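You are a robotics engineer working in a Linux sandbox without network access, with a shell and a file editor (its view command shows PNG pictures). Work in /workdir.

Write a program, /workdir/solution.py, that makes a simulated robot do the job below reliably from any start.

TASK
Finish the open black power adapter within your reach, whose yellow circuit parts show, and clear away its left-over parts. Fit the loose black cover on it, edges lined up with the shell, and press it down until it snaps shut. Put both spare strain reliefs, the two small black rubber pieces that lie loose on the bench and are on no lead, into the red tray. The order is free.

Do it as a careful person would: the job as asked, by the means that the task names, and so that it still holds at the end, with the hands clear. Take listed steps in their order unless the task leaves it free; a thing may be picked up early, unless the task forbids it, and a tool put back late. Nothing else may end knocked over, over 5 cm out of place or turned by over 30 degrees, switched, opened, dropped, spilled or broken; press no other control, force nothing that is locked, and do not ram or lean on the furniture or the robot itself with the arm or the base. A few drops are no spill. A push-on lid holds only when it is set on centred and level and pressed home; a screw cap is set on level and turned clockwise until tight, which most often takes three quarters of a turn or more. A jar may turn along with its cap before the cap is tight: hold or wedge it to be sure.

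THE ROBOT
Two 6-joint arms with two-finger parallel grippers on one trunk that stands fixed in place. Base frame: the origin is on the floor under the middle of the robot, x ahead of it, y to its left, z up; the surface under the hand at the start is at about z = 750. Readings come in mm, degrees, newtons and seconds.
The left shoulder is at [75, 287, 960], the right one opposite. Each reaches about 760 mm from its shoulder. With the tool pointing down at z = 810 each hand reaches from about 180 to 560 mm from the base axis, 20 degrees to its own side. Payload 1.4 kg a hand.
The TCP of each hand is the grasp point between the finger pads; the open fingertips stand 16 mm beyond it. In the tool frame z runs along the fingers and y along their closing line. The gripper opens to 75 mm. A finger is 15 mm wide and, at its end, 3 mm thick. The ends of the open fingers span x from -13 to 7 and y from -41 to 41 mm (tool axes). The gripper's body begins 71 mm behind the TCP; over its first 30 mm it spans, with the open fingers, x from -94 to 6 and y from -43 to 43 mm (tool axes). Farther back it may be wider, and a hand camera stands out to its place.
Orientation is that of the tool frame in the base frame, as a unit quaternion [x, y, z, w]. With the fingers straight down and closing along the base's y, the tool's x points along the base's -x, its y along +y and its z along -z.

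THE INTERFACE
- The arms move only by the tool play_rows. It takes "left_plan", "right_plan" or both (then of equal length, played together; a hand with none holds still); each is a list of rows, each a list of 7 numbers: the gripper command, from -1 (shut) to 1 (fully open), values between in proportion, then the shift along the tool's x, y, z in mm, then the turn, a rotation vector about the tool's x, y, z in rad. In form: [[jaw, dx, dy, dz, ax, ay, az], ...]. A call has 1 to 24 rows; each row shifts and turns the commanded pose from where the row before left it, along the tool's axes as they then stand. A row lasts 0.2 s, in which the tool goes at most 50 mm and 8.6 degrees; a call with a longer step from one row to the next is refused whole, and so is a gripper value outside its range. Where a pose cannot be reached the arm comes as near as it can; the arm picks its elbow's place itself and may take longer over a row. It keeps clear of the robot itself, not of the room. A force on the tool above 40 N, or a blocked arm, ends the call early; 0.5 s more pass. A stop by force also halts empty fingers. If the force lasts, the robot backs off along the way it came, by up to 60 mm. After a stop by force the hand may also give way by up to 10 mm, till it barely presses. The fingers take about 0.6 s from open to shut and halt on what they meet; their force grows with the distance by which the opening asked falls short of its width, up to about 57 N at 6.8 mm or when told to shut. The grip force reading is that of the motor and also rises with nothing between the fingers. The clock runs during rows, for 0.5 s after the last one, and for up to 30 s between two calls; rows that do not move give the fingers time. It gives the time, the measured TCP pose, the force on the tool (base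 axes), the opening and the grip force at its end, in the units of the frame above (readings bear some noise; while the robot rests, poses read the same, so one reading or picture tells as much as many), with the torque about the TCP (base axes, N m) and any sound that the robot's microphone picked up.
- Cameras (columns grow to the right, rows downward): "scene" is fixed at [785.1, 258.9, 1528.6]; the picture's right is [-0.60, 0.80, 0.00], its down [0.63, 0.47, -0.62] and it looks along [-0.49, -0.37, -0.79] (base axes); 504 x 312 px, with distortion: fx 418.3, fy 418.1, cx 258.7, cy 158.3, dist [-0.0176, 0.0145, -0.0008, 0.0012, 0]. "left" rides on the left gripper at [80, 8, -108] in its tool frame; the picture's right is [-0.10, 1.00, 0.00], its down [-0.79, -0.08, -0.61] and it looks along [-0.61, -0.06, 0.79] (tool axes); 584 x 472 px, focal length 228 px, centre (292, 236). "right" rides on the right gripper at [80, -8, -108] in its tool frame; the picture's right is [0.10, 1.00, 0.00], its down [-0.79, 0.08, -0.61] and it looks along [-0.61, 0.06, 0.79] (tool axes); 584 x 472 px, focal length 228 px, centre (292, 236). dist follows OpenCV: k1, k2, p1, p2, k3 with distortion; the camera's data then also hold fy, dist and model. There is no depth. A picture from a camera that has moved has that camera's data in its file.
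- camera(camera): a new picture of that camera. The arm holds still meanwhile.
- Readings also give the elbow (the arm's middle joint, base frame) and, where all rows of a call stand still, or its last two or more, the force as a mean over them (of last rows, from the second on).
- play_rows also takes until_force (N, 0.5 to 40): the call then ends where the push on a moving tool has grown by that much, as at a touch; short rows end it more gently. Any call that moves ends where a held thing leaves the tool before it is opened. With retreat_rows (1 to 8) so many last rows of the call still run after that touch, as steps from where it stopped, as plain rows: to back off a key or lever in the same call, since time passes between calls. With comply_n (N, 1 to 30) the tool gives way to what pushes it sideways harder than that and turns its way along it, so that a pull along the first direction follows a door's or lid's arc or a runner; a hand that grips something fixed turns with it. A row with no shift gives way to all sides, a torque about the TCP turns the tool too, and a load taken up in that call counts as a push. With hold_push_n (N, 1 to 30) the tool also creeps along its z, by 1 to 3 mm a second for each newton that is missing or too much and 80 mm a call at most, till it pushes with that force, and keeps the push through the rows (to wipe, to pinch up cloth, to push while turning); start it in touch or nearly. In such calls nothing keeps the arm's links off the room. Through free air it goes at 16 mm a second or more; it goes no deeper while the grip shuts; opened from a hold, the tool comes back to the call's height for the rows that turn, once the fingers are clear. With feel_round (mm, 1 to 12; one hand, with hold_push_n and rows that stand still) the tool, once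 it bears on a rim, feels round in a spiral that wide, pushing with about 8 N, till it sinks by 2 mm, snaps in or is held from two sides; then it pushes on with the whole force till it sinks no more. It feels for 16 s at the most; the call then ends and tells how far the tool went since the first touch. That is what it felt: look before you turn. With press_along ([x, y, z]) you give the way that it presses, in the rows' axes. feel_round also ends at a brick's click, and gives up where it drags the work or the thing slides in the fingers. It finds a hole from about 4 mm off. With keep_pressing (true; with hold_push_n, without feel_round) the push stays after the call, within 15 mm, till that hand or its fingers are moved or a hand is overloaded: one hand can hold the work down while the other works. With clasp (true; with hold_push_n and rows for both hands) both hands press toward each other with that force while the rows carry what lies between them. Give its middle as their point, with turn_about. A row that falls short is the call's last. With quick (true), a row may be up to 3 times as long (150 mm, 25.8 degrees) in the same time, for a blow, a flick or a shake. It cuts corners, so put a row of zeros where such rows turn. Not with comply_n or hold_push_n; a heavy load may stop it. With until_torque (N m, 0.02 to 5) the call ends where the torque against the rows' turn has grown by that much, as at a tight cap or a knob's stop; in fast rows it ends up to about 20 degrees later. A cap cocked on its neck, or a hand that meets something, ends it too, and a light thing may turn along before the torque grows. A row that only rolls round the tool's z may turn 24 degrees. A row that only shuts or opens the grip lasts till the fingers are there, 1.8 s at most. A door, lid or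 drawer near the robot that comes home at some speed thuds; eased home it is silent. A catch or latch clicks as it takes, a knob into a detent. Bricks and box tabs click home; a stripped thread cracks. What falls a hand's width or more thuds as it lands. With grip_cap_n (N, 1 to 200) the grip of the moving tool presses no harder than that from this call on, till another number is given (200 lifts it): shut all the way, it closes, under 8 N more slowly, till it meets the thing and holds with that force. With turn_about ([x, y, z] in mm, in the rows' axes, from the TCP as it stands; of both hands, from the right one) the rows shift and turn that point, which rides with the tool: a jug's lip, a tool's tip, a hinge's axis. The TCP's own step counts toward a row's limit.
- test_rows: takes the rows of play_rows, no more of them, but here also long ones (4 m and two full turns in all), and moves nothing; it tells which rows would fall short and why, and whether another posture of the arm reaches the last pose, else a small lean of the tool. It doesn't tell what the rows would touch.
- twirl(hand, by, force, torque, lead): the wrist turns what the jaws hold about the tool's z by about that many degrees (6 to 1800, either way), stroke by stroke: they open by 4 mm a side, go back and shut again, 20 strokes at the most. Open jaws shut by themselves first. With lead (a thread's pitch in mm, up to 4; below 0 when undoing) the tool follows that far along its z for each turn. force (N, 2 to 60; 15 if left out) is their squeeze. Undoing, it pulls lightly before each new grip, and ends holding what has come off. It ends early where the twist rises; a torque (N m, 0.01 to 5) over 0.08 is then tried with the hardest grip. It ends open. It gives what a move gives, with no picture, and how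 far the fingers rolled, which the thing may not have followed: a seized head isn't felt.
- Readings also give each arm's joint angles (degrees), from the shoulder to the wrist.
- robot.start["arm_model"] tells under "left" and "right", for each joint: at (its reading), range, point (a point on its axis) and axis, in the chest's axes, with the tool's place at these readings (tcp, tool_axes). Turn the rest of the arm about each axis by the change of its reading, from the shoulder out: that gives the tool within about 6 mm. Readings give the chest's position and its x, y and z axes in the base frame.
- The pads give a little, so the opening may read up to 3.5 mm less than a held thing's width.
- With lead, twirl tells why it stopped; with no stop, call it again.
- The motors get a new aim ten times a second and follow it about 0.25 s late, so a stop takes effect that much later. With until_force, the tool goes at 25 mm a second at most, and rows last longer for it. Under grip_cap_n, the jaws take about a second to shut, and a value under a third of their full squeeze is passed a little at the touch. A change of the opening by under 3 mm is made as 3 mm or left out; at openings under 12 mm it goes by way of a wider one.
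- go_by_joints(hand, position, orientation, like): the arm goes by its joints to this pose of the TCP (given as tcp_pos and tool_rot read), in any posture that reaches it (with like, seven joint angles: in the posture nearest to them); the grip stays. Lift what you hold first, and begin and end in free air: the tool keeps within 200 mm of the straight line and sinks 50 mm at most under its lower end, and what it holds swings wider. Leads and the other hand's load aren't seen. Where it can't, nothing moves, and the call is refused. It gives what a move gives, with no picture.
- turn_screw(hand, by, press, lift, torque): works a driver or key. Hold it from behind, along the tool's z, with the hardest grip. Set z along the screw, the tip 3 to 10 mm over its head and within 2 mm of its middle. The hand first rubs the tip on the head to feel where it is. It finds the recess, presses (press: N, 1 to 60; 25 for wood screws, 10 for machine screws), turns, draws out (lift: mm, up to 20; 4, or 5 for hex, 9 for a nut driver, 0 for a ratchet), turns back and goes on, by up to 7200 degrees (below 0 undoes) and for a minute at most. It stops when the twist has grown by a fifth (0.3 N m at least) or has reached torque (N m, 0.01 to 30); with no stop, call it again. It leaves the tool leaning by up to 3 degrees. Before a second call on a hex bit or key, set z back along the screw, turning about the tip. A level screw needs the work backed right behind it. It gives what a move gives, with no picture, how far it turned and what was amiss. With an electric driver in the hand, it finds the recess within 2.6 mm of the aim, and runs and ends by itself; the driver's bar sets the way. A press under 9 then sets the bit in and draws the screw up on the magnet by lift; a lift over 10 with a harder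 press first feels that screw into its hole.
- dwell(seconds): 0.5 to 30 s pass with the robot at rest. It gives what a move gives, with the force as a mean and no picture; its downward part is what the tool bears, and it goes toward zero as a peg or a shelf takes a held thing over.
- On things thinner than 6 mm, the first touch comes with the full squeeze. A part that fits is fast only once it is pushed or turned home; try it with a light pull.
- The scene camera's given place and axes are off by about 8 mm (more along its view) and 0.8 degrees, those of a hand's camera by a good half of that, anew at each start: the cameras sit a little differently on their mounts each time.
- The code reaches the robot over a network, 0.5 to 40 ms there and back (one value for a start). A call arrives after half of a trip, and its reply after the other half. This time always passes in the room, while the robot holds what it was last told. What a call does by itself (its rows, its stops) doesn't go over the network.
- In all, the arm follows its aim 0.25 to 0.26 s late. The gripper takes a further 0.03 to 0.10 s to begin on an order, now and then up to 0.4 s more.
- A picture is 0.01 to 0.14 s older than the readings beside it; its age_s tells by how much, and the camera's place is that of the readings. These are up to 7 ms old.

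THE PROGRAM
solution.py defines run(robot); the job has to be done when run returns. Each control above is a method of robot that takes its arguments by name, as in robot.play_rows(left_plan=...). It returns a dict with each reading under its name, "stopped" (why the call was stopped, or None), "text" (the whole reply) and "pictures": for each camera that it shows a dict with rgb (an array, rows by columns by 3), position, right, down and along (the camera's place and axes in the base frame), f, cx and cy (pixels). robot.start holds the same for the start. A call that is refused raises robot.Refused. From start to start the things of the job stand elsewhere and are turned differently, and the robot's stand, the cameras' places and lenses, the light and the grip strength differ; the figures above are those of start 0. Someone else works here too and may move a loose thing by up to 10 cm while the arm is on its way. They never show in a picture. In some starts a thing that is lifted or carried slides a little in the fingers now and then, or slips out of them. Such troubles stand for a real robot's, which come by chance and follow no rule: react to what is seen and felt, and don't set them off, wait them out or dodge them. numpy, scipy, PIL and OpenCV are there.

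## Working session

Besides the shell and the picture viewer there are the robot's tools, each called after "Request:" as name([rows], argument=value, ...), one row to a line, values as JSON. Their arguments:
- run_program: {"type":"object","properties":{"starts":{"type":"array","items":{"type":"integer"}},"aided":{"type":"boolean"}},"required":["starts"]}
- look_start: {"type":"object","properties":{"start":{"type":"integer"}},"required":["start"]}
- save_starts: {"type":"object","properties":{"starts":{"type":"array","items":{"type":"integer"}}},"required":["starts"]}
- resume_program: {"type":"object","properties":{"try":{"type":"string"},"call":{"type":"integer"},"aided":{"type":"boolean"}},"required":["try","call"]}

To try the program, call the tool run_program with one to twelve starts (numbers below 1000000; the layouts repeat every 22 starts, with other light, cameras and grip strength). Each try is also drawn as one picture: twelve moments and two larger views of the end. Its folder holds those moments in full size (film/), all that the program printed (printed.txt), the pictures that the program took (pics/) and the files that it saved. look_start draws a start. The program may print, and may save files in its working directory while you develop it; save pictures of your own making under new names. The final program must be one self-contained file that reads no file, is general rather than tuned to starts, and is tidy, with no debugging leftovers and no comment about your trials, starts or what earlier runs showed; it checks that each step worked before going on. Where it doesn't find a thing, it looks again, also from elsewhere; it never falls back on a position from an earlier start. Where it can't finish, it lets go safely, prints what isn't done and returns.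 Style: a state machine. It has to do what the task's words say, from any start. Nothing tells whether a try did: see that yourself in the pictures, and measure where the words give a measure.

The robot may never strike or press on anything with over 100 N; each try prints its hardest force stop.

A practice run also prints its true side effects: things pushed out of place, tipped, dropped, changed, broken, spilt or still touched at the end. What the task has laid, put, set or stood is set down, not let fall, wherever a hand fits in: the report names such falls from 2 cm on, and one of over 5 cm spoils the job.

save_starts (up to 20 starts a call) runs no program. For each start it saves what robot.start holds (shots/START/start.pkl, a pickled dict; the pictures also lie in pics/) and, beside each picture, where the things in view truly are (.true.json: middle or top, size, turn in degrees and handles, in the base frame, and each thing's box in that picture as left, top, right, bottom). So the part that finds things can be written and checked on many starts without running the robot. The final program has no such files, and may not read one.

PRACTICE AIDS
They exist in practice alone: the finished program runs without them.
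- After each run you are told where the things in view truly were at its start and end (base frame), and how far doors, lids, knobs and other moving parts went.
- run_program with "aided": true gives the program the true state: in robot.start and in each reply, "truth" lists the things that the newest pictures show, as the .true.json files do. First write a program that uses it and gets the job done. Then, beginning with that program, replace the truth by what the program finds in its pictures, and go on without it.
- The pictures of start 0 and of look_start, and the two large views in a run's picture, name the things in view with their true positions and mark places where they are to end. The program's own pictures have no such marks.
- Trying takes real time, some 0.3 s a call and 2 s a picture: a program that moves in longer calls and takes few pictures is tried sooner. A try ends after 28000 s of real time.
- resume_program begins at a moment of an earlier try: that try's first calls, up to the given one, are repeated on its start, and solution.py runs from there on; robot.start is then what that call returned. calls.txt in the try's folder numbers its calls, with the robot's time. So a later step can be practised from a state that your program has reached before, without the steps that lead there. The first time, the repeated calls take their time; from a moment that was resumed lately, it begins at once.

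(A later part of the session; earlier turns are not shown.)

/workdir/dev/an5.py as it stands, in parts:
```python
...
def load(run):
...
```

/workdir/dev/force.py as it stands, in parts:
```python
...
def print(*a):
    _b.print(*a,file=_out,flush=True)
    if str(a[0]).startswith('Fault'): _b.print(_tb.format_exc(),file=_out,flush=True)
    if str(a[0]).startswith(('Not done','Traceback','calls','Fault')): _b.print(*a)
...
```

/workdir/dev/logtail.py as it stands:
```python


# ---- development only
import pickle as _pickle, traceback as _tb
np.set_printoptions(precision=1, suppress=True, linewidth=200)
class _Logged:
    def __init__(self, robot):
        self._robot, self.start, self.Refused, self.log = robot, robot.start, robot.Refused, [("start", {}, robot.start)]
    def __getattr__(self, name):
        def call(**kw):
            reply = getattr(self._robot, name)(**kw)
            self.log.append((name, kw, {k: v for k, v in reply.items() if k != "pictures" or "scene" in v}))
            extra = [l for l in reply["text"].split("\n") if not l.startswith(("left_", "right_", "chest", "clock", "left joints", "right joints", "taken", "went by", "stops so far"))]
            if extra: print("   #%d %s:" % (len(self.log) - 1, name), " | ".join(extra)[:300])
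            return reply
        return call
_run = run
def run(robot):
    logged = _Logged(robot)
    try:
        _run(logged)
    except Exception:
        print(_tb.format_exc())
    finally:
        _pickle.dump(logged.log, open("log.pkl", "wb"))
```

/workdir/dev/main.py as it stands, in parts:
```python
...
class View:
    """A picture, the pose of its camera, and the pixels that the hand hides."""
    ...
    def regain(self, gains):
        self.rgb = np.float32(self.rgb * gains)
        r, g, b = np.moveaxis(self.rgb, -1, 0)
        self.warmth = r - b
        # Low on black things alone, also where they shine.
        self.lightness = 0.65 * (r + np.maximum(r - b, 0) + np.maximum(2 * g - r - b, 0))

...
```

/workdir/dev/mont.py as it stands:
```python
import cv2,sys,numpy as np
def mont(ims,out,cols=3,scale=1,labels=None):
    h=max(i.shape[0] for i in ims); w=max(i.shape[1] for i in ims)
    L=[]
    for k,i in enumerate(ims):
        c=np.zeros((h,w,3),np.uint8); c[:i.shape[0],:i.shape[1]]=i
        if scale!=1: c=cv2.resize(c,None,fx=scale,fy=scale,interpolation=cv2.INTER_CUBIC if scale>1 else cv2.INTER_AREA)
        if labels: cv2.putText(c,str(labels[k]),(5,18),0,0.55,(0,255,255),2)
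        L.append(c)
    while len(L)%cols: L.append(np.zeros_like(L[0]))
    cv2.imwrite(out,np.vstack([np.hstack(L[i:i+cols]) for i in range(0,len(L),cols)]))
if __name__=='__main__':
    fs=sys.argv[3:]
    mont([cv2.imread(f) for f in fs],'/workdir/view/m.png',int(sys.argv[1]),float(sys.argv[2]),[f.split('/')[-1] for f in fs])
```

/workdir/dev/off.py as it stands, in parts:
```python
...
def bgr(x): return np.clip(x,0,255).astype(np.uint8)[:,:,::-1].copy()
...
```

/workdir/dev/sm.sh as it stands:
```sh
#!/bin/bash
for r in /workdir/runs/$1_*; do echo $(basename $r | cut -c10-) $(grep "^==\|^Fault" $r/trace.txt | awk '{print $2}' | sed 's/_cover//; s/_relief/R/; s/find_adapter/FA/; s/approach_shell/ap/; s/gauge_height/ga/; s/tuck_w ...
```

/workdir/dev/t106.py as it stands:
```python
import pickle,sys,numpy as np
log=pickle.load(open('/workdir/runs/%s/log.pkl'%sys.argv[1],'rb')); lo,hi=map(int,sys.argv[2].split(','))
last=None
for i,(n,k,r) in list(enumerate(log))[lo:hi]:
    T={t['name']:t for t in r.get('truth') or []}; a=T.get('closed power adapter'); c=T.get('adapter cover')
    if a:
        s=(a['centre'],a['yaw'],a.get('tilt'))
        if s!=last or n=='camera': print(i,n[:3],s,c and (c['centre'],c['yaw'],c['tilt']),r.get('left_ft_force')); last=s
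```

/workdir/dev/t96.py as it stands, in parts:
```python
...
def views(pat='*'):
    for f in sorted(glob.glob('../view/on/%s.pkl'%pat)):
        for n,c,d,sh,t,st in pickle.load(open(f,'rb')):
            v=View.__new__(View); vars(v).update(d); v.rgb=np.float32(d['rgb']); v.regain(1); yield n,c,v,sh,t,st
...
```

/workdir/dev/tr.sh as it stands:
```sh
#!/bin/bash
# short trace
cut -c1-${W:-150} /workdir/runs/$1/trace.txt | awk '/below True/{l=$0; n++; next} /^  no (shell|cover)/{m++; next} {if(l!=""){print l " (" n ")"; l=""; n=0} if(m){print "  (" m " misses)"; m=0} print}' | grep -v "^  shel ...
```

Request:
run_program(starts=[364,366,367,368,369], aided=true)

```text
start 364: the program ran to its end; ended at 331 s after 375 calls; force stops 0; side effects: none; picture: runs/108_start364/film.png
truly, at the start (base frame, mm): closed power adapter middle [453.0, 49.0, 772.0], turned -133.0 degrees; spare strain relief middle [396.0, -25.0, 753.0], turned -25.0 degrees; red reject tray middle [557.0, -112.0, 775.0], turned -128.0 degrees; spare strain relief middle [366.0, 14.0, 760.0], turned 119.0 degrees; white rag middle [185.0, -96.0, 762.0], its own corners [[270.0, -76.0, 760.0], [216.0, -102.0, 753.0], [156.0, -191.0, 758.0], [103.0, -5.0, 742.0]], 49% lying open; output lead middle [384.0, 134.0, 756.0]; strain relief middle [400.0, 77.0, 773.0], turned -133.0 degrees; white rag middle [330.0, -329.0, 764.0], its own corners [[411.0, -293.0, 755.0], [351.0, -317.0, 751.0], [230.0, -387.0, 753.0], [329.0, -207.0, 751.0]], 40% lying open; coiled lead middle [436.0, 215.0, 755.0], turned 47.0 degrees; plug lead middle [460.0, 261.0, 752.0]; adapter cover middle [523.0, 113.0, 765.0], turned -135.0 degrees; barrel plug middle [512.0, 295.0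, 755.0], turned -135.0 degrees; aluminium profile middle [672.0, -205.0, 770.0], turned -133.0 degrees
truly, at the end (base frame, mm): closed power adapter middle [455.0, 46.0, 772.0], turned -133.0 degrees; spare strain relief middle [396.0, -25.0, 753.0], turned -25.0 degrees; red reject tray middle [557.0, -112.0, 775.0], turned -128.0 degrees; spare strain relief middle [366.0, 14.0, 760.0], turned 119.0 degrees; white rag middle [330.0, -329.0, 764.0], its own corners [[411.0, -293.0, 755.0], [351.0, -317.0, 751.0], [230.0, -387.0, 753.0], [329.0, -207.0, 751.0]], 40% lying open; white rag middle [185.0, -96.0, 762.0], its own corners [[270.0, -76.0, 760.0], [216.0, -102.0, 753.0], [156.0, -191.0, 758.0], [103.0, -5.0, 742.0]], 49% lying open; plug lead middle [460.0, 261.0, 752.0]; coiled lead middle [436.0, 215.0, 755.0], turned 47.0 degrees; barrel plug middle [512.0, 295.0, 755.0], turned -135.0 degrees; adapter cover middle [455.0, 46.0, 784.0], turned -133.0 degrees; strain relief middle [401.0, 74.0, 773.0], turned -134.0 degrees; output lead middle [386.0, 133.0, 756.0]; aluminium profile middle [672.0, -205.0, 770.0], turned -133.0 degrees
calls 376 pictures 36

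start 366: the program ran to its end; ended at 237 s after 268 calls; force stops 0; side effects: none; picture: runs/108_start366/film.png
truly, at the start (base frame, mm): closed power adapter middle [489.0, -57.0, 772.0], turned -133.0 degrees; spare strain relief middle [292.0, -112.0, 754.0], turned -8.0 degrees; red reject tray middle [656.0, -150.0, 775.0], turned -133.0 degrees; spare strain relief middle [440.0, -171.0, 760.0], turned -17.0 degrees; white rag middle [220.0, -202.0, 762.0], its own corners [[306.0, -182.0, 760.0], [252.0, -208.0, 753.0], [191.0, -297.0, 758.0], [138.0, -111.0, 742.0]], 49% lying open; output lead middle [420.0, 28.0, 756.0]; strain relief middle [435.0, -29.0, 773.0], turned -133.0 degrees; white rag middle [366.0, -435.0, 764.0], its own corners [[446.0, -399.0, 755.0], [386.0, -423.0, 751.0], [265.0, -494.0, 753.0], [365.0, -313.0, 751.0]], 40% lying open; coiled lead middle [471.0, 109.0, 755.0], turned 47.0 degrees; plug lead middle [496.0, 155.0, 752.0]; adapter cover middle [559.0, 7.0, 765.0], turned -135.0 degrees; barrel plug middle [547.0, 189.0, 755.0], turned -135.0 degrees
truly, at the end (base frame, mm): closed power adapter middle [488.0, -58.0, 772.0], turned -135.0 degrees; spare strain relief middle [292.0, -112.0, 754.0], turned -8.0 degrees; red reject tray middle [656.0, -150.0, 775.0], turned -133.0 degrees; spare strain relief middle [440.0, -171.0, 760.0], turned -17.0 degrees; white rag middle [220.0, -202.0, 762.0], its own corners [[306.0, -182.0, 760.0], [252.0, -208.0, 753.0], [191.0, -297.0, 758.0], [138.0, -111.0, 742.0]], 49% lying open; white rag middle [366.0, -435.0, 764.0], its own corners [[446.0, -399.0, 755.0], [386.0, -423.0, 751.0], [265.0, -494.0, 753.0], [365.0, -313.0, 751.0]],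 40% lying open; desk fan middle [449.0, 578.0, 879.0], turned 130.0 degrees; adapter cover middle [488.0, -58.0, 784.0], turned -135.0 degrees; strain relief middle [432.0, -26.0, 772.0], turned -132.0 degrees; output lead middle [417.0, 30.0, 756.0]
calls 269 pictures 29

start 367: the program ran to its end; ended at 404 s after 459 calls; force stops 0; side effects: relief was pushed out of place; picture: runs/108_start367/film.png
truly, at the start (base frame, mm): closed power adapter middle [524.0, 49.0, 772.0], turned -133.0 degrees; spare strain relief middle [444.0, -61.0, 753.0], turned -63.0 degrees; red reject tray middle [573.0, -136.0, 775.0], turned 46.0 degrees; spare strain relief middle [487.0, -55.0, 760.0], turned 50.0 degrees; white rag middle [256.0, -96.0, 762.0], its own corners [[341.0, -76.0, 760.0], [287.0, -102.0, 753.0], [226.0, -191.0, 758.0], [174.0, -5.0, 742.0]], 49% lying open; white rag middle [401.0, -329.0, 764.0], its own corners [[482.0, -293.0, 755.0], [422.0, -317.0, 751.0], [301.0, -387.0, 753.0], [400.0, -207.0, 751.0]], 40% lying open; strain relief middle [471.0, 77.0, 773.0], turned -133.0 degrees; output lead middle [455.0, 134.0, 756.0]; coiled lead middle [506.0, 215.0, 755.0], turned 47.0 degrees; plug lead middle [531.0, 261.0, 752.0]; adapter cover middle [594.0, 113.0, 765.0], turned -135.0 degrees
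truly, at the end (base frame, mm): closed power adapter middle [521.0, 27.0, 772.0], turned -121.0 degrees; spare strain relief middle [444.0, -61.0, 753.0], turned -63.0 degrees; red reject tray middle [567.0, -187.0, 775.0], turned 43.0 degrees; spare strain relief middle [487.0, -55.0, 760.0], turned 50.0 degrees; white rag middle [401.0, -329.0, 764.0], its own corners [[482.0, -293.0, 755.0], [422.0, -317.0, 751.0], [301.0, -387.0, 753.0], [400.0, -207.0, 751.0]], 40% lying open; white rag middle [256.0, -96.0, 762.0], its own corners [[341.0, -76.0, 760.0], [287.0, -102.0, 753.0], [226.0, -191.0, 758.0], [174.0, -5.0, 742.0]], 49% lying open; adapter cover middle [521.0, 26.0, 787.0], turned -121.0 degrees; output wire middle [473.0, 42.0, 767.0]; strain relief middle [461.0, 65.0, 763.0], turned -152.0 degrees; plug lead middle [531.0, 261.0, 752.0]; coiled lead middle [506.0, 215.0, 755.0], turned 47.0 degrees; blue parts bin middle [537.0, -537.0, 1285.0], turned -135.0 degrees
calls 460 pictures 54

start 368: the program ran to its end; ended at 282 s after 325 calls; force stops 0; side effects: none; picture: runs/108_start368/film.png
truly, at the start (base frame, mm): closed power adapter middle [453.0, 49.0, 772.0], turned -133.0 degrees; spare strain relief middle [342.0, 80.0, 754.0], turned 174.0 degrees; red reject tray middle [537.0, -113.0, 775.0], turned -135.0 degrees; spare strain relief middle [441.0, -71.0, 760.0], turned 138.0 degrees; white rag middle [185.0, -96.0, 762.0], its own corners [[270.0, -76.0, 760.0], [216.0, -102.0, 753.0], [155.0, -191.0, 758.0], [103.0, -5.0, 742.0]], 49% lying open; output lead middle [384.0, 134.0, 756.0]; strain relief middle [400.0, 77.0, 773.0], turned -133.0 degrees; coiled lead middle [436.0, 215.0,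 755.0], turned 47.0 degrees; plug lead middle [460.0, 261.0, 752.0]; adapter cover middle [523.0, 113.0, 765.0], turned -135.0 degrees; white rag middle [330.0, -329.0, 764.0], its own corners [[411.0, -293.0, 755.0], [351.0, -317.0, 751.0], [230.0, -387.0, 753.0], [329.0, -207.0, 751.0]], 40% lying open; barrel plug middle [512.0, 295.0, 755.0], turned -135.0 degrees
truly, at the end (base frame, mm): closed power adapter middle [453.0, 49.0, 772.0], turned -133.0 degrees; spare strain relief middle [342.0, 80.0, 754.0], turned 174.0 degrees; red reject tray middle [537.0, -113.0, 775.0], turned -135.0 degrees; spare strain relief middle [441.0, -71.0, 760.0], turned 138.0 degrees; white rag middle [330.0, -329.0, 764.0], its own corners [[411.0, -293.0, 755.0], [351.0, -317.0, 751.0], [230.0, -387.0, 753.0], [329.0, -207.0, 751.0]], 40% lying open; white rag middle [185.0, -96.0, 762.0], its own corners [[270.0, -76.0, 760.0], [216.0, -102.0, 753.0], [155.0, -191.0, 758.0], [103.0, -5.0, 742.0]], 49% lying open; plug lead middle [460.0, 261.0, 752.0]; adapter cover middle [453.0, 49.0, 784.0], turned -133.0 degrees; coiled lead middle [436.0, 215.0, 755.0], turned 47.0 degrees; barrel plug middle [512.0, 295.0, 755.0], turned -135.0 degrees; blue parts bin middle [467.0, -537.0, 1285.0], turned -135.0 degrees; strain relief middle [400.0, 77.0, 773.0], turned -132.0 degrees; aluminium profile middle [672.0, -205.0, 770.0], turned -133.0 degrees; output lead middle [384.0, 134.0, 756.0]
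calls 326 pictures 33

start 369: the program ran to its end; ended at 608 s after 708 calls; force stops 0; side effects: none; picture: runs/108_start369/film.png
truly, at the start (base frame, mm): closed power adapter middle [524.0, 49.0, 772.0], turned -133.0 degrees; spare strain relief middle [365.0, 45.0, 754.0], turned -124.0 degrees; red reject tray middle [580.0, -129.0, 775.0], turned 46.0 degrees; white rag middle [256.0, -96.0, 762.0], its own corners [[341.0, -76.0, 760.0], [287.0, -102.0, 753.0], [226.0, -191.0, 758.0], [174.0, -5.0, 742.0]], 49% lying open; output lead middle [455.0, 134.0, 756.0]; strain relief middle [471.0, 77.0, 773.0], turned -133.0 degrees; coiled lead middle [506.0, 215.0, 755.0], turned 47.0 degrees; white rag middle [401.0, -329.0, 764.0], its own corners [[482.0, -293.0, 755.0], [422.0, -317.0, 751.0], [301.0, -387.0, 753.0], [400.0, -207.0, 751.0]], 40% lying open; plug lead middle [531.0, 261.0, 752.0]; adapter cover middle [594.0, 113.0, 765.0], turned -135.0 degrees; barrel plug middle [582.0, 295.0, 755.0], turned -135.0 degrees
truly, at the end (base frame, mm): closed power adapter middle [509.0, 35.0, 772.0], turned -137.0 degrees; spare strain relief middle [365.0, 45.0, 754.0], turned -124.0 degrees; red reject tray middle [580.0, -129.0, 775.0], turned 46.0 degrees; spare strain relief middle [449.0, 8.0, 760.0], turned -20.0 degrees; white rag middle [401.0, -329.0, 764.0], its own corners [[482.0, -293.0, 755.0], [422.0, -317.0, 751.0], [301.0, -387.0, 753.0], [400.0, -207.0, 751.0]], 40% lying open; white rag middle [256.0, -96.0, 762.0], its own corners [[341.0, -76.0, 760.0], [287.0, -102.0, 753.0], [226.0, -191.0, 758.0], [174.0, -5.0, 742.0]], 49% lying open; output wire middle [472.0, 44.0, 773.0]; strain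 relief middle [462.0, 63.0, 777.0], turned -151.0 degrees; plug lead middle [531.0, 261.0, 752.0]; coiled lead middle [506.0, 216.0, 755.0], turned 46.0 degrees; blue parts bin middle [538.0, -537.0, 1285.0], turned -135.0 degrees
calls 709 pictures 80
```

```bash
cd /workdir/dev; ./sm.sh 108 | cut -c1-400; W=150 ./tr.sh 108_start367 62 | tail -n +9; echo; W=150 ./tr.sh 108_start369 50 | tail -n +9
```

```text
364 [A] grip lift_off lay_aside FA ap tw grip line_up seat check square slide check [P] | bottoms 0
366 [A] grip lift_off [P] | bottoms 0
367 [A] grip lift_off lay_aside FA ap tw grip line_up seat check square slide check square square square grip FA check grip FA check grip FA check grip FA check grip FA check | bottoms 0
368 [A] grip lift_off lay_aside FA ap tw grip line_up seat check [P] | bottoms 0
369 [A] grip lift_off lay_aside FA ap tw grip line_up seat check square square square [P] grip lift_off lay_aside FA ap tw tw tw tw grip line_up seat check square grip lift_off lay_aside FA ap FA ap FA ap FA ap tw FA ap | bottoms 0
== grip_cover #72
  grip 57.3
  seeming [-18.5  61.3 756.    0.   -0.2   1.9]
== line_up_cover #96
  #110 below True rel [-0.8  0.1 41.5 -0.  -0.2  0.1] shell (-17.3 60.2 754.9 y2.0) (2)
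== seat_cover #110
  #126 below True rel [ 0.5  0.7 26.8  0.3 -0.5  0.1] shell (-17.5 60.0 754.9 y2.0) (1)
== check_cover #128
  #129 on shell [ 0.   0.  18.9 -0.4 -0.1 -0. ] truth [-0.   0.  19.5] yaw 0 tilt 0 | adapter [524.0, 49.0] -133 0
== grip_cover #129
  #134 on shell [ 0.   0.  18.5 -0.1 -0.5 -0. ] truth [-0.   0.  19.5] yaw 0 tilt 0 | adapter [524.0, 49.0] -133 0
  #136 on shell [ 0.   0.  19.   0.3  0.1 -0. ] truth [-0.   0.  19.5] yaw 0 tilt 0 | adapter [524.0, 49.0] -133 0
  grip 57.5
  seeming [-17.   62.6 755.    0.    0.    1.8]
== lift_cover_off #155
== lay_cover_aside #176
  feel True tip z 759.6
== find_adapter #196
== approach_shell #200
== tuck_wire #204
== grip_cover #206
  grip 57.3
  seeming [-17.9  62.3 755.5   0.   -0.2   2. ]
== line_up_cover #233
  #243 below True rel [ 0.5 -0.1 40.8 -0.   0.1  0.1] shell (-17.8 60.2 755.2 y2.0) (2)
== seat_cover #243
  #286 below True rel [ 0.4 -0.5 27.   0.1 -0.3 -0.1] shell (-18.2 61.8 755.3 y2.0) (2)
== check_cover #288
  #289 on shell [ 0.7  1.  20.6  0.2 -3.3  0.8] truth [-0.7 -0.7 20.5] yaw 0 tilt 3 | adapter [524.0, 49.0] -133 0
== square_cover #289
  grip 57.8
  #311 on shell [ 1.   1.  20.3 -0.1 -3.1  1.3] truth [-0.   0.  20.5] yaw 0 tilt 3 | adapter [523.0, 49.0] -133 0
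== slide_cover #311
== check_cover #359
  #360 on shell [ 0.   0.  18.5 -0.1 -0.  -0. ] truth [ 0.   0.  19.5] yaw 0 tilt 0 | adapter [526.0, 47.0] -133 0
== square_cover #360
  grip 57.8
  #388 on shell [ -1.5 -13.8  18.2  -0.2   0.1   6.8] truth [ 0.   0.  19.5] yaw 0 tilt 0 | adapter [511.0, 41.0] -126 0
== square_cover #388
  creep failed [-14.1   2.4 -30.9   0.8   3.5   0.5] F-1.5
  #399 on shell [ -2.8 -13.2  20.2   4.6   0.1   6. ] truth [ 0.6 -0.8 21.5] yaw 0 tilt 5 | adapter [510.0, 42.0] -127 0
== square_cover #399
  creep failed [-10.2  -0.1 -30.4   0.4   2.7   0.1] F-1.8
  #410 on shell [ 14.3 -15.9  22.2   5.2   3.1  10.6] truth [ 0.5 -0.9 21.5] yaw 0 tilt 6 | adapter [521.0, 27.0] -121 0
== grip_cover #410
  #414 on shell None truth [ 0.5 -0.9 21.5] yaw 0 tilt 6 | adapter [521.0, 27.0] -121 0
  seeming [-18.2  59.7 755.    0.    0.    2. ]
== find_adapter #414
  (1 misses)
  #417 on shell [ 14.4 -14.7  22.2   6.4   1.8  12.1] truth [ 0.5 -0.9 21.5] yaw 0 tilt 6 | adapter [521.0, 27.0] -121 0
== check_cover #417
  #418 on shell [ 16.9 -15.   20.    3.2   0.7  12.1] truth [ 0.5 -0.9 21.5] yaw 0 tilt 6 | adapter [521.0, 27.0] -121 0
== grip_cover #418
  #422 on shell None truth [ 0.5 -0.9 21.5] yaw 0 tilt 6 | adapter [521.0, 27.0] -121 0

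== grip_cover #57
  grip 57.5
  seeming [-19.   70.8 754.6   0.   -0.2   1.7]
== line_up_cover #80
  #96 below True rel [-0.3  0.3 41.2  0.3 -0.4 -0.1] shell (-16.6 71.0 753.9 y1.8) (2)
== seat_cover #96
  #138 below True rel [ 0.5  0.4 26.4  0.1 -0.2 -0. ] shell (-16.6 71.8 754.1 y1.9) (3)
== check_cover #140
  #141 on shell [-0.   0.  18.5 -0.9  0.1  0. ] truth [-0.   0.  19.5] yaw 0 tilt 1 | adapter [524.0, 49.0] -133 0
== grip_cover #141
  #146 on shell [ 0.   0.  18.4  0.4  0.1 -0. ] truth [-0.   0.  19.5] yaw 0 tilt 1 | adapter [524.0, 49.0] -133 0
  #148 on shell [ 0.   0.  18.5 -0.3  0.   0. ] truth [-0.   0.  19.5] yaw 0 tilt 1 | adapter [524.0, 49.0] -133 0
  grip 57.5
  seeming [-16.1  73.1 755.    0.    0.    1.9]
== lift_cover_off #159
== lay_cover_aside #178
  feel True tip z 770.2
== find_adapter #189
== approach_shell #193
== tuck_wire #197
== grip_cover #199
  grip 57.5
  seeming [-18.   73.4 754.8   0.   -0.2   2.2]
== line_up_cover #224
  #236 below True rel [ 0.5  0.1 40.7 -0.1 -0.2 -0. ] shell (-16.7 71.0 754.1 y2.3) (2)
== seat_cover #236
  #260 below True rel [ 0.  -0.2 27.   0.1 -0.3 -0.1] shell (-16.5 71.9 754.0 y2.3) (2)
== check_cover #262
  #263 on shell [ 1.7  1.3 21.8 -0.5 -1.5  1. ] truth [-0.   0.  23.5] yaw 0 tilt 1 | adapter [524.0, 49.0] -133 0
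== square_cover #263
  grip 57.8
  #285 on shell [ 1.2  2.2 21.7 -0.9 -1.4  2. ] truth [-0.   0.  23.5] yaw 0 tilt 1 | adapter [524.0, 49.0] -133 0
== square_cover #285
  grip 57.8
  #302 on shell [ 1.   0.3 21.5 -5.5 -2.7  0.5] truth [-0.7  0.7 23.5] yaw 0 tilt 7 | adapter [522.0, 48.0] -134 0
== square_cover #302
  grip 57.8
  #319 on shell [ 1.2  1.8 20.  -4.1 -2.6  2.1] truth [-0.7  0.7 21.5] yaw 0 tilt 4 | adapter [522.0, 47.0] -133 0
== square_cover #319
  grip 57.8
  #332 on shell [-0.   0.  18.2 -0.4  0.7  0. ] truth [ 0.7 -0.7 19.5] yaw 0 tilt 1 | adapter [521.0, 47.0] -134 0
== press_cover #332
```

```bash
cd /workdir/dev; W=150 ./tr.sh 108_start369 100 | tail -n +51 | grep -v "^== \(tuck\|line\|seat\|approach\|find\)" | head -34; echo; W=150 ./tr.sh 108_start366 40 | grep -A8 lift_cover; grep "^  shell (" ../runs/108_start369/trace.txt | sed -n '6,12p' | cut -c1-140; python3 t106.py 108_start367 356,392 | cut -c1-150; python3 - <<'E'
from off import *
ims=[];lab=[]
for run,calls in (('108_start367',(360,388)),('108_start369',(197,198,199,263,332)),('108_start366',range(120,160))):
  for d in pickle.load(open(f'../runs/{run}/views.pkl','rb')):
    if d['call'] not in calls or (run[-1]=='6' and d['opening']>60): continue
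    v=View.__new__(View); vars(v).update(d); v.rgb=np.float32(d['rgb']); v.regain(1)
    ims.append(cv2.resize(bgr(255*(v.rgb/255*1.6)**.8)[30:330,140:440],None,fx=1.4,fy=1.4)); lab.append(run[-3:]+':'+str(v.call))
mont(ims[:8],'../view/m.png',4,1,lab[:8])
E
```

```text
  feel True tip z 793.4
== check_cover #368
  #369 on shell [ 1.9  1.2 18.4 -0.8  1.8  0.6] truth [ 0.7  0.7 20.5] yaw 0 tilt 2 | adapter [521.0, 46.0] -134 0
== grip_cover #369
  #374 on shell [ 2.1  1.4 18.8 -1.5  2.1  1.1] truth [ 0.7  0.7 20.5] yaw 0 tilt 2 | adapter [521.0, 46.0] -134 0
  #376 on shell [ 2.5  1.3 19.3 -0.3  2.1  0.7] truth [ 0.7  0.7 20.5] yaw 0 tilt 2 | adapter [521.0, 46.0] -134 0
  grip 57.5
  seeming [-18.4  67.6 755.    0.    0.    0.1]
== lift_cover_off #390
== lay_cover_aside #414
  feel True tip z 757.3
== grip_cover #518
  grip 57.1
  seeming [-18.7  71.2 754.8  -0.   -0.4  -3.8]
  #549 below True rel [ 0.8  0.5 41.3  0.3 -0.5  0.1] shell (-17.1 70.0 753.9 y-3.8) (2)
  #577 below True rel [ 0.5  0.6 26.7  0.2 -0.1  0. ] shell (-17.2 70.1 754.0 y-3.7) (1)
== check_cover #579
  #580 on shell [ 1.   0.4 19.2 -0.1  2.1 -0.2] truth [ 0.   0.  20.5] yaw -1 tilt 3 | adapter [523.0, 49.0] -138 0
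== square_cover #580
  grip 57.8
  #598 on shell [ 1.2  0.  18.9 -0.5  2.  -0.9] truth [ 0.   0.  20.5] yaw -1 tilt 3 | adapter [523.0, 49.0] -138 0
== grip_cover #598
  #603 on shell [ 1.3 -0.3 18.9  1.   1.8 -1.6] truth [ 0.   0.  20.5] yaw -1 tilt 3 | adapter [523.0, 49.0] -138 0
  #605 on shell [ 1.5 -1.1 19.2 -0.2  1.9 -2.4] truth [ 0.   0.  20.5] yaw -1 tilt 3 | adapter [523.0, 49.0] -138 0
  grip 57.5
  seeming [-18.6  73.7 755.    0.    0.   -1.1]
== lift_cover_off #621
== lay_cover_aside #646
   #648 play_rows: stopped in row 8 (left hand): the held thing left the tool; the commanded pose is now the measured one
  feel False tip z 755.5
  (1 misses)
  (1 misses)
  (1 misses)

== lift_cover_off #164
  feel True tip z 791.1
== square_cover #198
  grip 57.5
  #225 on shell [ 0.   0.  17.7 -1.   0.9  0. ] truth [-0.   0.  19.5] yaw 0 tilt 2 | adapter [488.0, -58.0] -133 0
== press_cover #225
  feel True tip z 793.0
   #261 play_rows: heard: snap
== check_cover #264
  shell (-19.0 70.8 756.0 y1.7) tip [-41.2 -31.6  39.6] wire 0.01 [[-31, -14, 9], [-48, -16, 17]]
  shell (-18.0 73.4 755.0 y2.2) tip [-41.8 -31.8  39.8] wire 0.02 [[-31, -14, 9], [-48, -16, 17]]
  shell (-18.0 69.9 755.0 y0.7) tip [-42.1 -32.4  39.5] wire 0.67 [[-26, -5, 19], [-41, -17, 21]]
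  shell (-17.9 69.5 755.0 y0.7) tip [-41.8 -30.5  21.2] wire 0.61 [[-26, -5, 19], [-41, -17, 21]]
  shell (-17.8 69.2 755.0 y0.8) tip [-40.8 -30.5  19.1] wire 0.66 [[-26, -5, 19], [-41, -17, 21]]
  shell (-17.9 69.2 755.0 y0.8) tip [-40.7 -30.4  19.1] wire 0.80 [[-26, -5, 19], [-41, -17, 21]]
  shell (-18.2 69.7 755.0 y-1.1) tip [-39.5 -32.9  41.5] wire 0.68 [[-25, -5, 19], [-41, -16, 21]]
356 pla ([526.0, 47.0, 772.0], -133.0, 0) ([526.0, 47.0, 785.0], -133.0, 0) [-1.4, -0.1, -1.2]
360 cam ([526.0, 47.0, 772.0], -133.0, 0) ([526.0, 47.0, 785.0], -133.0, 0) None
381 pla ([525.0, 47.0, 772.0], -134.0, 0) ([525.0, 47.0, 785.0], -134.0, 0) [-1.9, 1.7, 0.3]
386 pla ([511.0, 41.0, 772.0], -126.0, 0) ([511.0, 41.0, 785.0], -126.0, 0) [-0.1, -1.0, -0.1]
388 cam ([511.0, 41.0, 772.0], -126.0, 0) ([511.0, 41.0, 785.0], -126.0, 0) None
390 pla ([510.0, 42.0, 772.0], -127.0, 0) ([510.0, 42.0, 785.0], -127.0, 2) [4.0, -3.3, 4.1]
```

View /workdir/view/m.png

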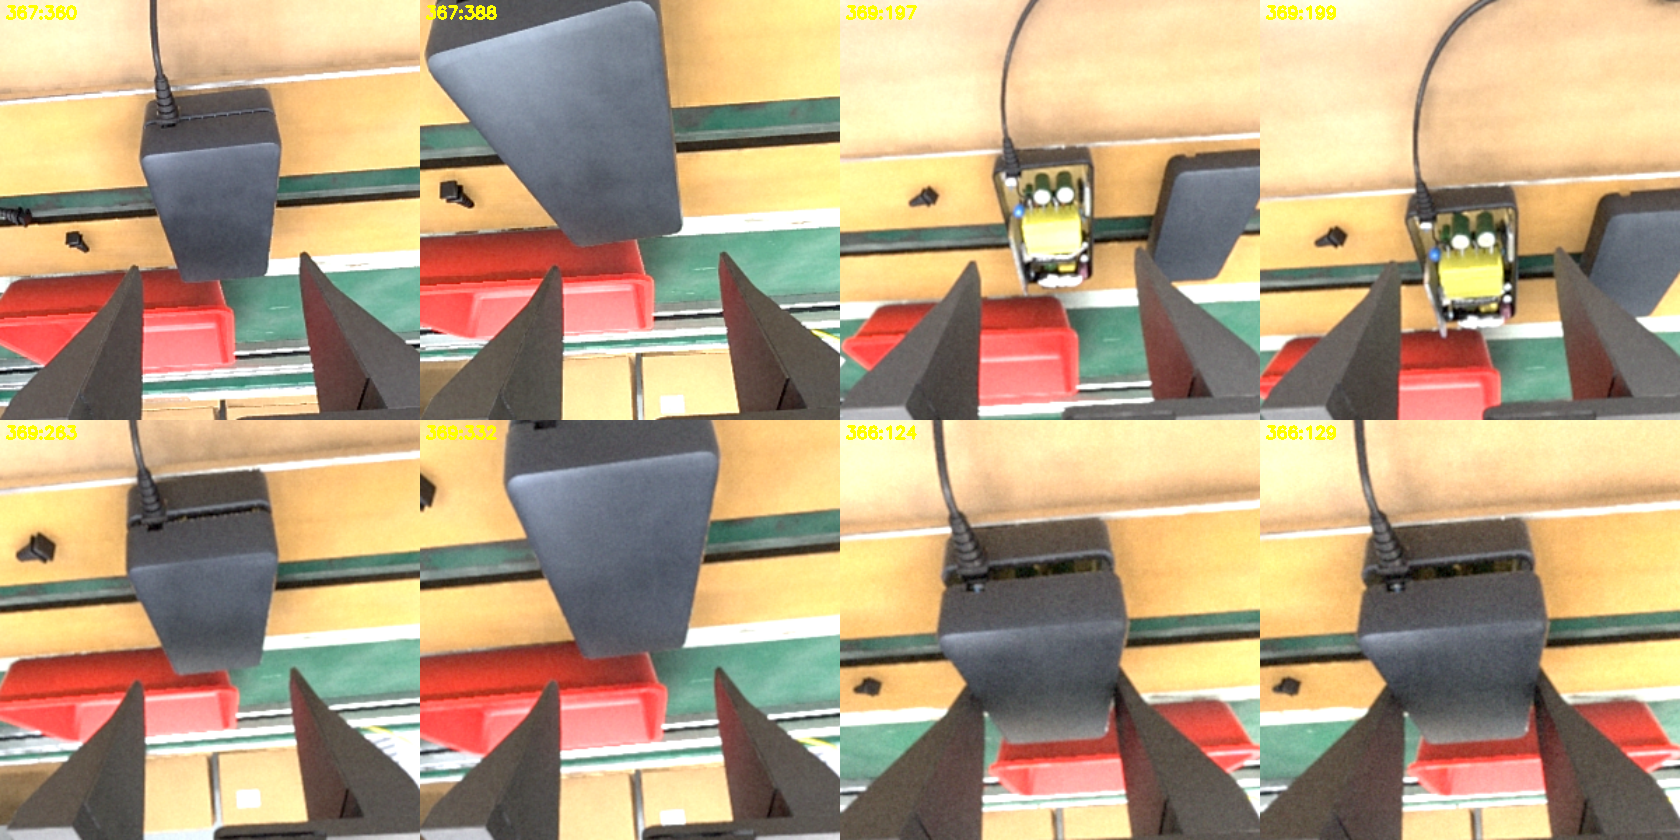

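```bash
cd /workdir/dev; python3 - <<'E'
from off import *
L=pickle.load(open('../runs/108_start367/log.pkl','rb'))
for i in range(376,389):
    n,k,r=L[i]
    if n=='play_rows':
        p=np.array(k['left_plan']); print(i,len(p),'jaw',p[0,0],p[:,1:4].sum(0),np.degrees(p[:,4:].sum(0)),r['left_tcp_pos'],r['left_width'],r['left_ft_force'],r['left_joint angles'])
for d in pickle.load(open('../runs/108_start366/views.pkl','rb')):
    if 164<d['call']<198:
        v=View.__new__(View); vars(v).update(d); v.rgb=np.float32(d['rgb']); v.regain(1); print(v.call)
        cv2.imwrite('../view/m.png',cv2.resize(bgr(255*(v.rgb/255*1.6)**.8)[30:330,140:440],None,fx=1.6,fy=1.6))
E
python3 t106.py 108_start366 160,200 | cut -c1-120 | tail -8; grep -h -A2 "== check_cover" ../runs/10[1-8]*/trace.txt | head -0
```

```text
376 1 jaw 1.0 [ 0.8 -0.6  0.5] [0.1 0.  0. ] [546.3, 27.7, 778.9] 75.0 [0.4, 0.2, 0.7] [27.4, 55.2, 0.0, 73.5, 19.1, 80.4, -13.7]
377 1 jaw 1.0 [-1.8  0.6 -0.1] [-0.  -0.3  0. ] [547.5, 27.5, 779.4] 75.0 [0.9, -0.9, -0.2] [27.4, 55.2, 0.0, 73.5, 18.9, 80.4, -13.7]
378 1 jaw 1.0 [ 0.2 -0.6  0.4] [ 0.1 -0.1  0. ] [547.5, 27.5, 779.3] 75.0 [-0.7, -0.2, 1.0] [27.4, 55.2, 0.0, 73.5, 18.9, 80.4, -13.7]
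379 1 jaw 1.0 [-1.9  0.1  0. ] [ 0.  -0.3  0.1] [548.1, 27.0, 780.2] 75.0 [-1.4, 0.4, -0.2] [27.4, 55.1, 0.0, 73.5, 18.7, 80.1, -13.6]
380 1 jaw 1.0 [0. 0. 0.] [0. 0. 0.] [547.9, 26.9, 779.9] 75.0 [0.1, -0.6, 0.7] [27.4, 55.2, 0.0, 73.5, 18.7, 80.1, -13.6]
381 3 jaw -1.0 [0. 0. 0.] [0. 0. 0.] [548.3, 26.1, 779.9] 57.8 [-1.9, 1.7, 0.3] [27.5, 55.2, 0.0, 73.6, 18.4, 80.2, -13.7]
382 1 jaw -1.0 [-0.9  0.8 -1.5] [0.1 0.2 0.2] [549.0, 26.8, 780.0] 57.8 [-4.3, 1.1, -1.0] [27.4, 55.2, 0.0, 73.5, 18.4, 80.1, -13.9]
383 1 jaw -1.0 [-0.3  1.6 -0.5] [-0.2  0.  -0.1] [549.0, 27.2, 779.7] 57.8 [-4.1, 0.3, -0.8] [27.3, 55.2, 0.0, 73.5, 18.4, 80.2, -13.9]
384 1 jaw -1.0 [-0.6  0.2 -0.4] [ 0.  -0.  -0.1] [549.1, 27.5, 779.8] 57.8 [-3.9, 1.1, -0.6] [27.3, 55.2, 0.0, 73.5, 18.5, 80.2, -13.9]
385 1 jaw -1.0 [0. 0. 0.] [0. 0. 0.] [549.1, 27.5, 779.7] 57.8 [-3.2, 1.3, -1.5] [27.3, 55.2, 0.0, 73.5, 18.5, 80.2, -13.9]
386 3 jaw 1.0 [0. 0. 0.] [0. 0. 0.] [548.3, 26.3, 780.0] 74.8 [-0.1, -1.0, -0.1] [27.3, 55.2, 0.0, 73.5, 18.5, 79.9, -13.8]
387 6 jaw 1.0 [-33.2  -3.2 -45.7] [-0.2 -0.7 -0. ] [546.7, 25.8, 826.6] 74.8 [-2.7, 1.3, -3.5] [27.5, 51.2, 0.0, 69.4, 27.3, 80.1, -13.6]
173
160 pla ([489.0, -57.0, 772.0], -133.0, 0) ([489.0, -56.0, 787.0], -133.0, 4) [4.1, -2.9, 0.1]
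164 pla ([488.0, -58.0, 772.0], -133.0, 0) ([488.0, -58.0, 785.0], -133.0, 1) [-0.2, 1.4, 0.0]
173 cam ([488.0, -58.0, 772.0], -133.0, 0) ([488.0, -57.0, 795.0], -133.0, 1) None
```

View /workdir/view/m.png

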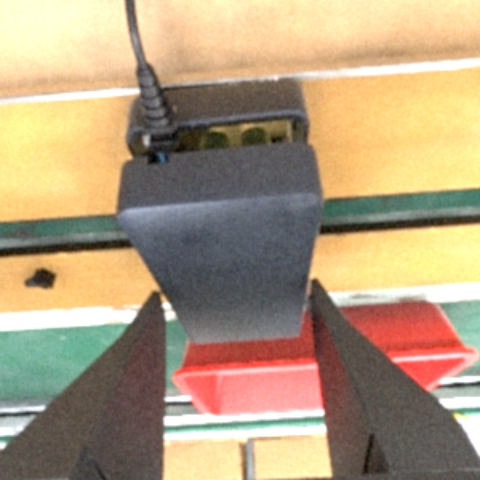

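```bash
cd /workdir; ls; ls dev | head -50; wc -l src/*.py; cat dev/build.sh
```

```text
__pycache__
dev
pics
runs
shots
solution.py
src
src_081
src_094
src_098
src_101
src_102
src_103
src_105
start0
view
A.pkl
D.pkl
__pycache__
an1.py
an2.py
an3.py
an4.py
an5.py
an6.py
an7.py
an8.py
build.sh
cal1.pkl
cal1.py
cal2.pkl
cal2.py
cal3.py
cal4.pkl
cal4.py
clean_103.py
cmdtrack.py
e1.py
e2.py
e3.py
e4.py
e5.py
e82.py
e83.py
e84.py
e85.py
e86.py
e87.py
ed.py
force.py
hv.py
kin.py
lead.py
lead2.py
lib0.py
logtail.py
main.py
mkres.py
mont.py
o123.pkl
off.py
plot.py
q.sh
queue.txt
rect.py
rel.py
  180 src/a_base.py
  370 src/b_vision.py
  340 src/c_arm.py
  256 src/d_things.py
  215 src/e_reliefs.py
  619 src/f_job.py
 1980 total
#!/bin/bash
# build.sh [tail file]
cd /workdir
cat src/[a-h]_*.py > dev/main.py
if [ -n "$1" ]; then cat dev/main.py dev/$1 dev/logtail.py > solution.py; else cp dev/main.py solution.py; fi
python3 -m py_compile solution.py && wc -l solution.py
```

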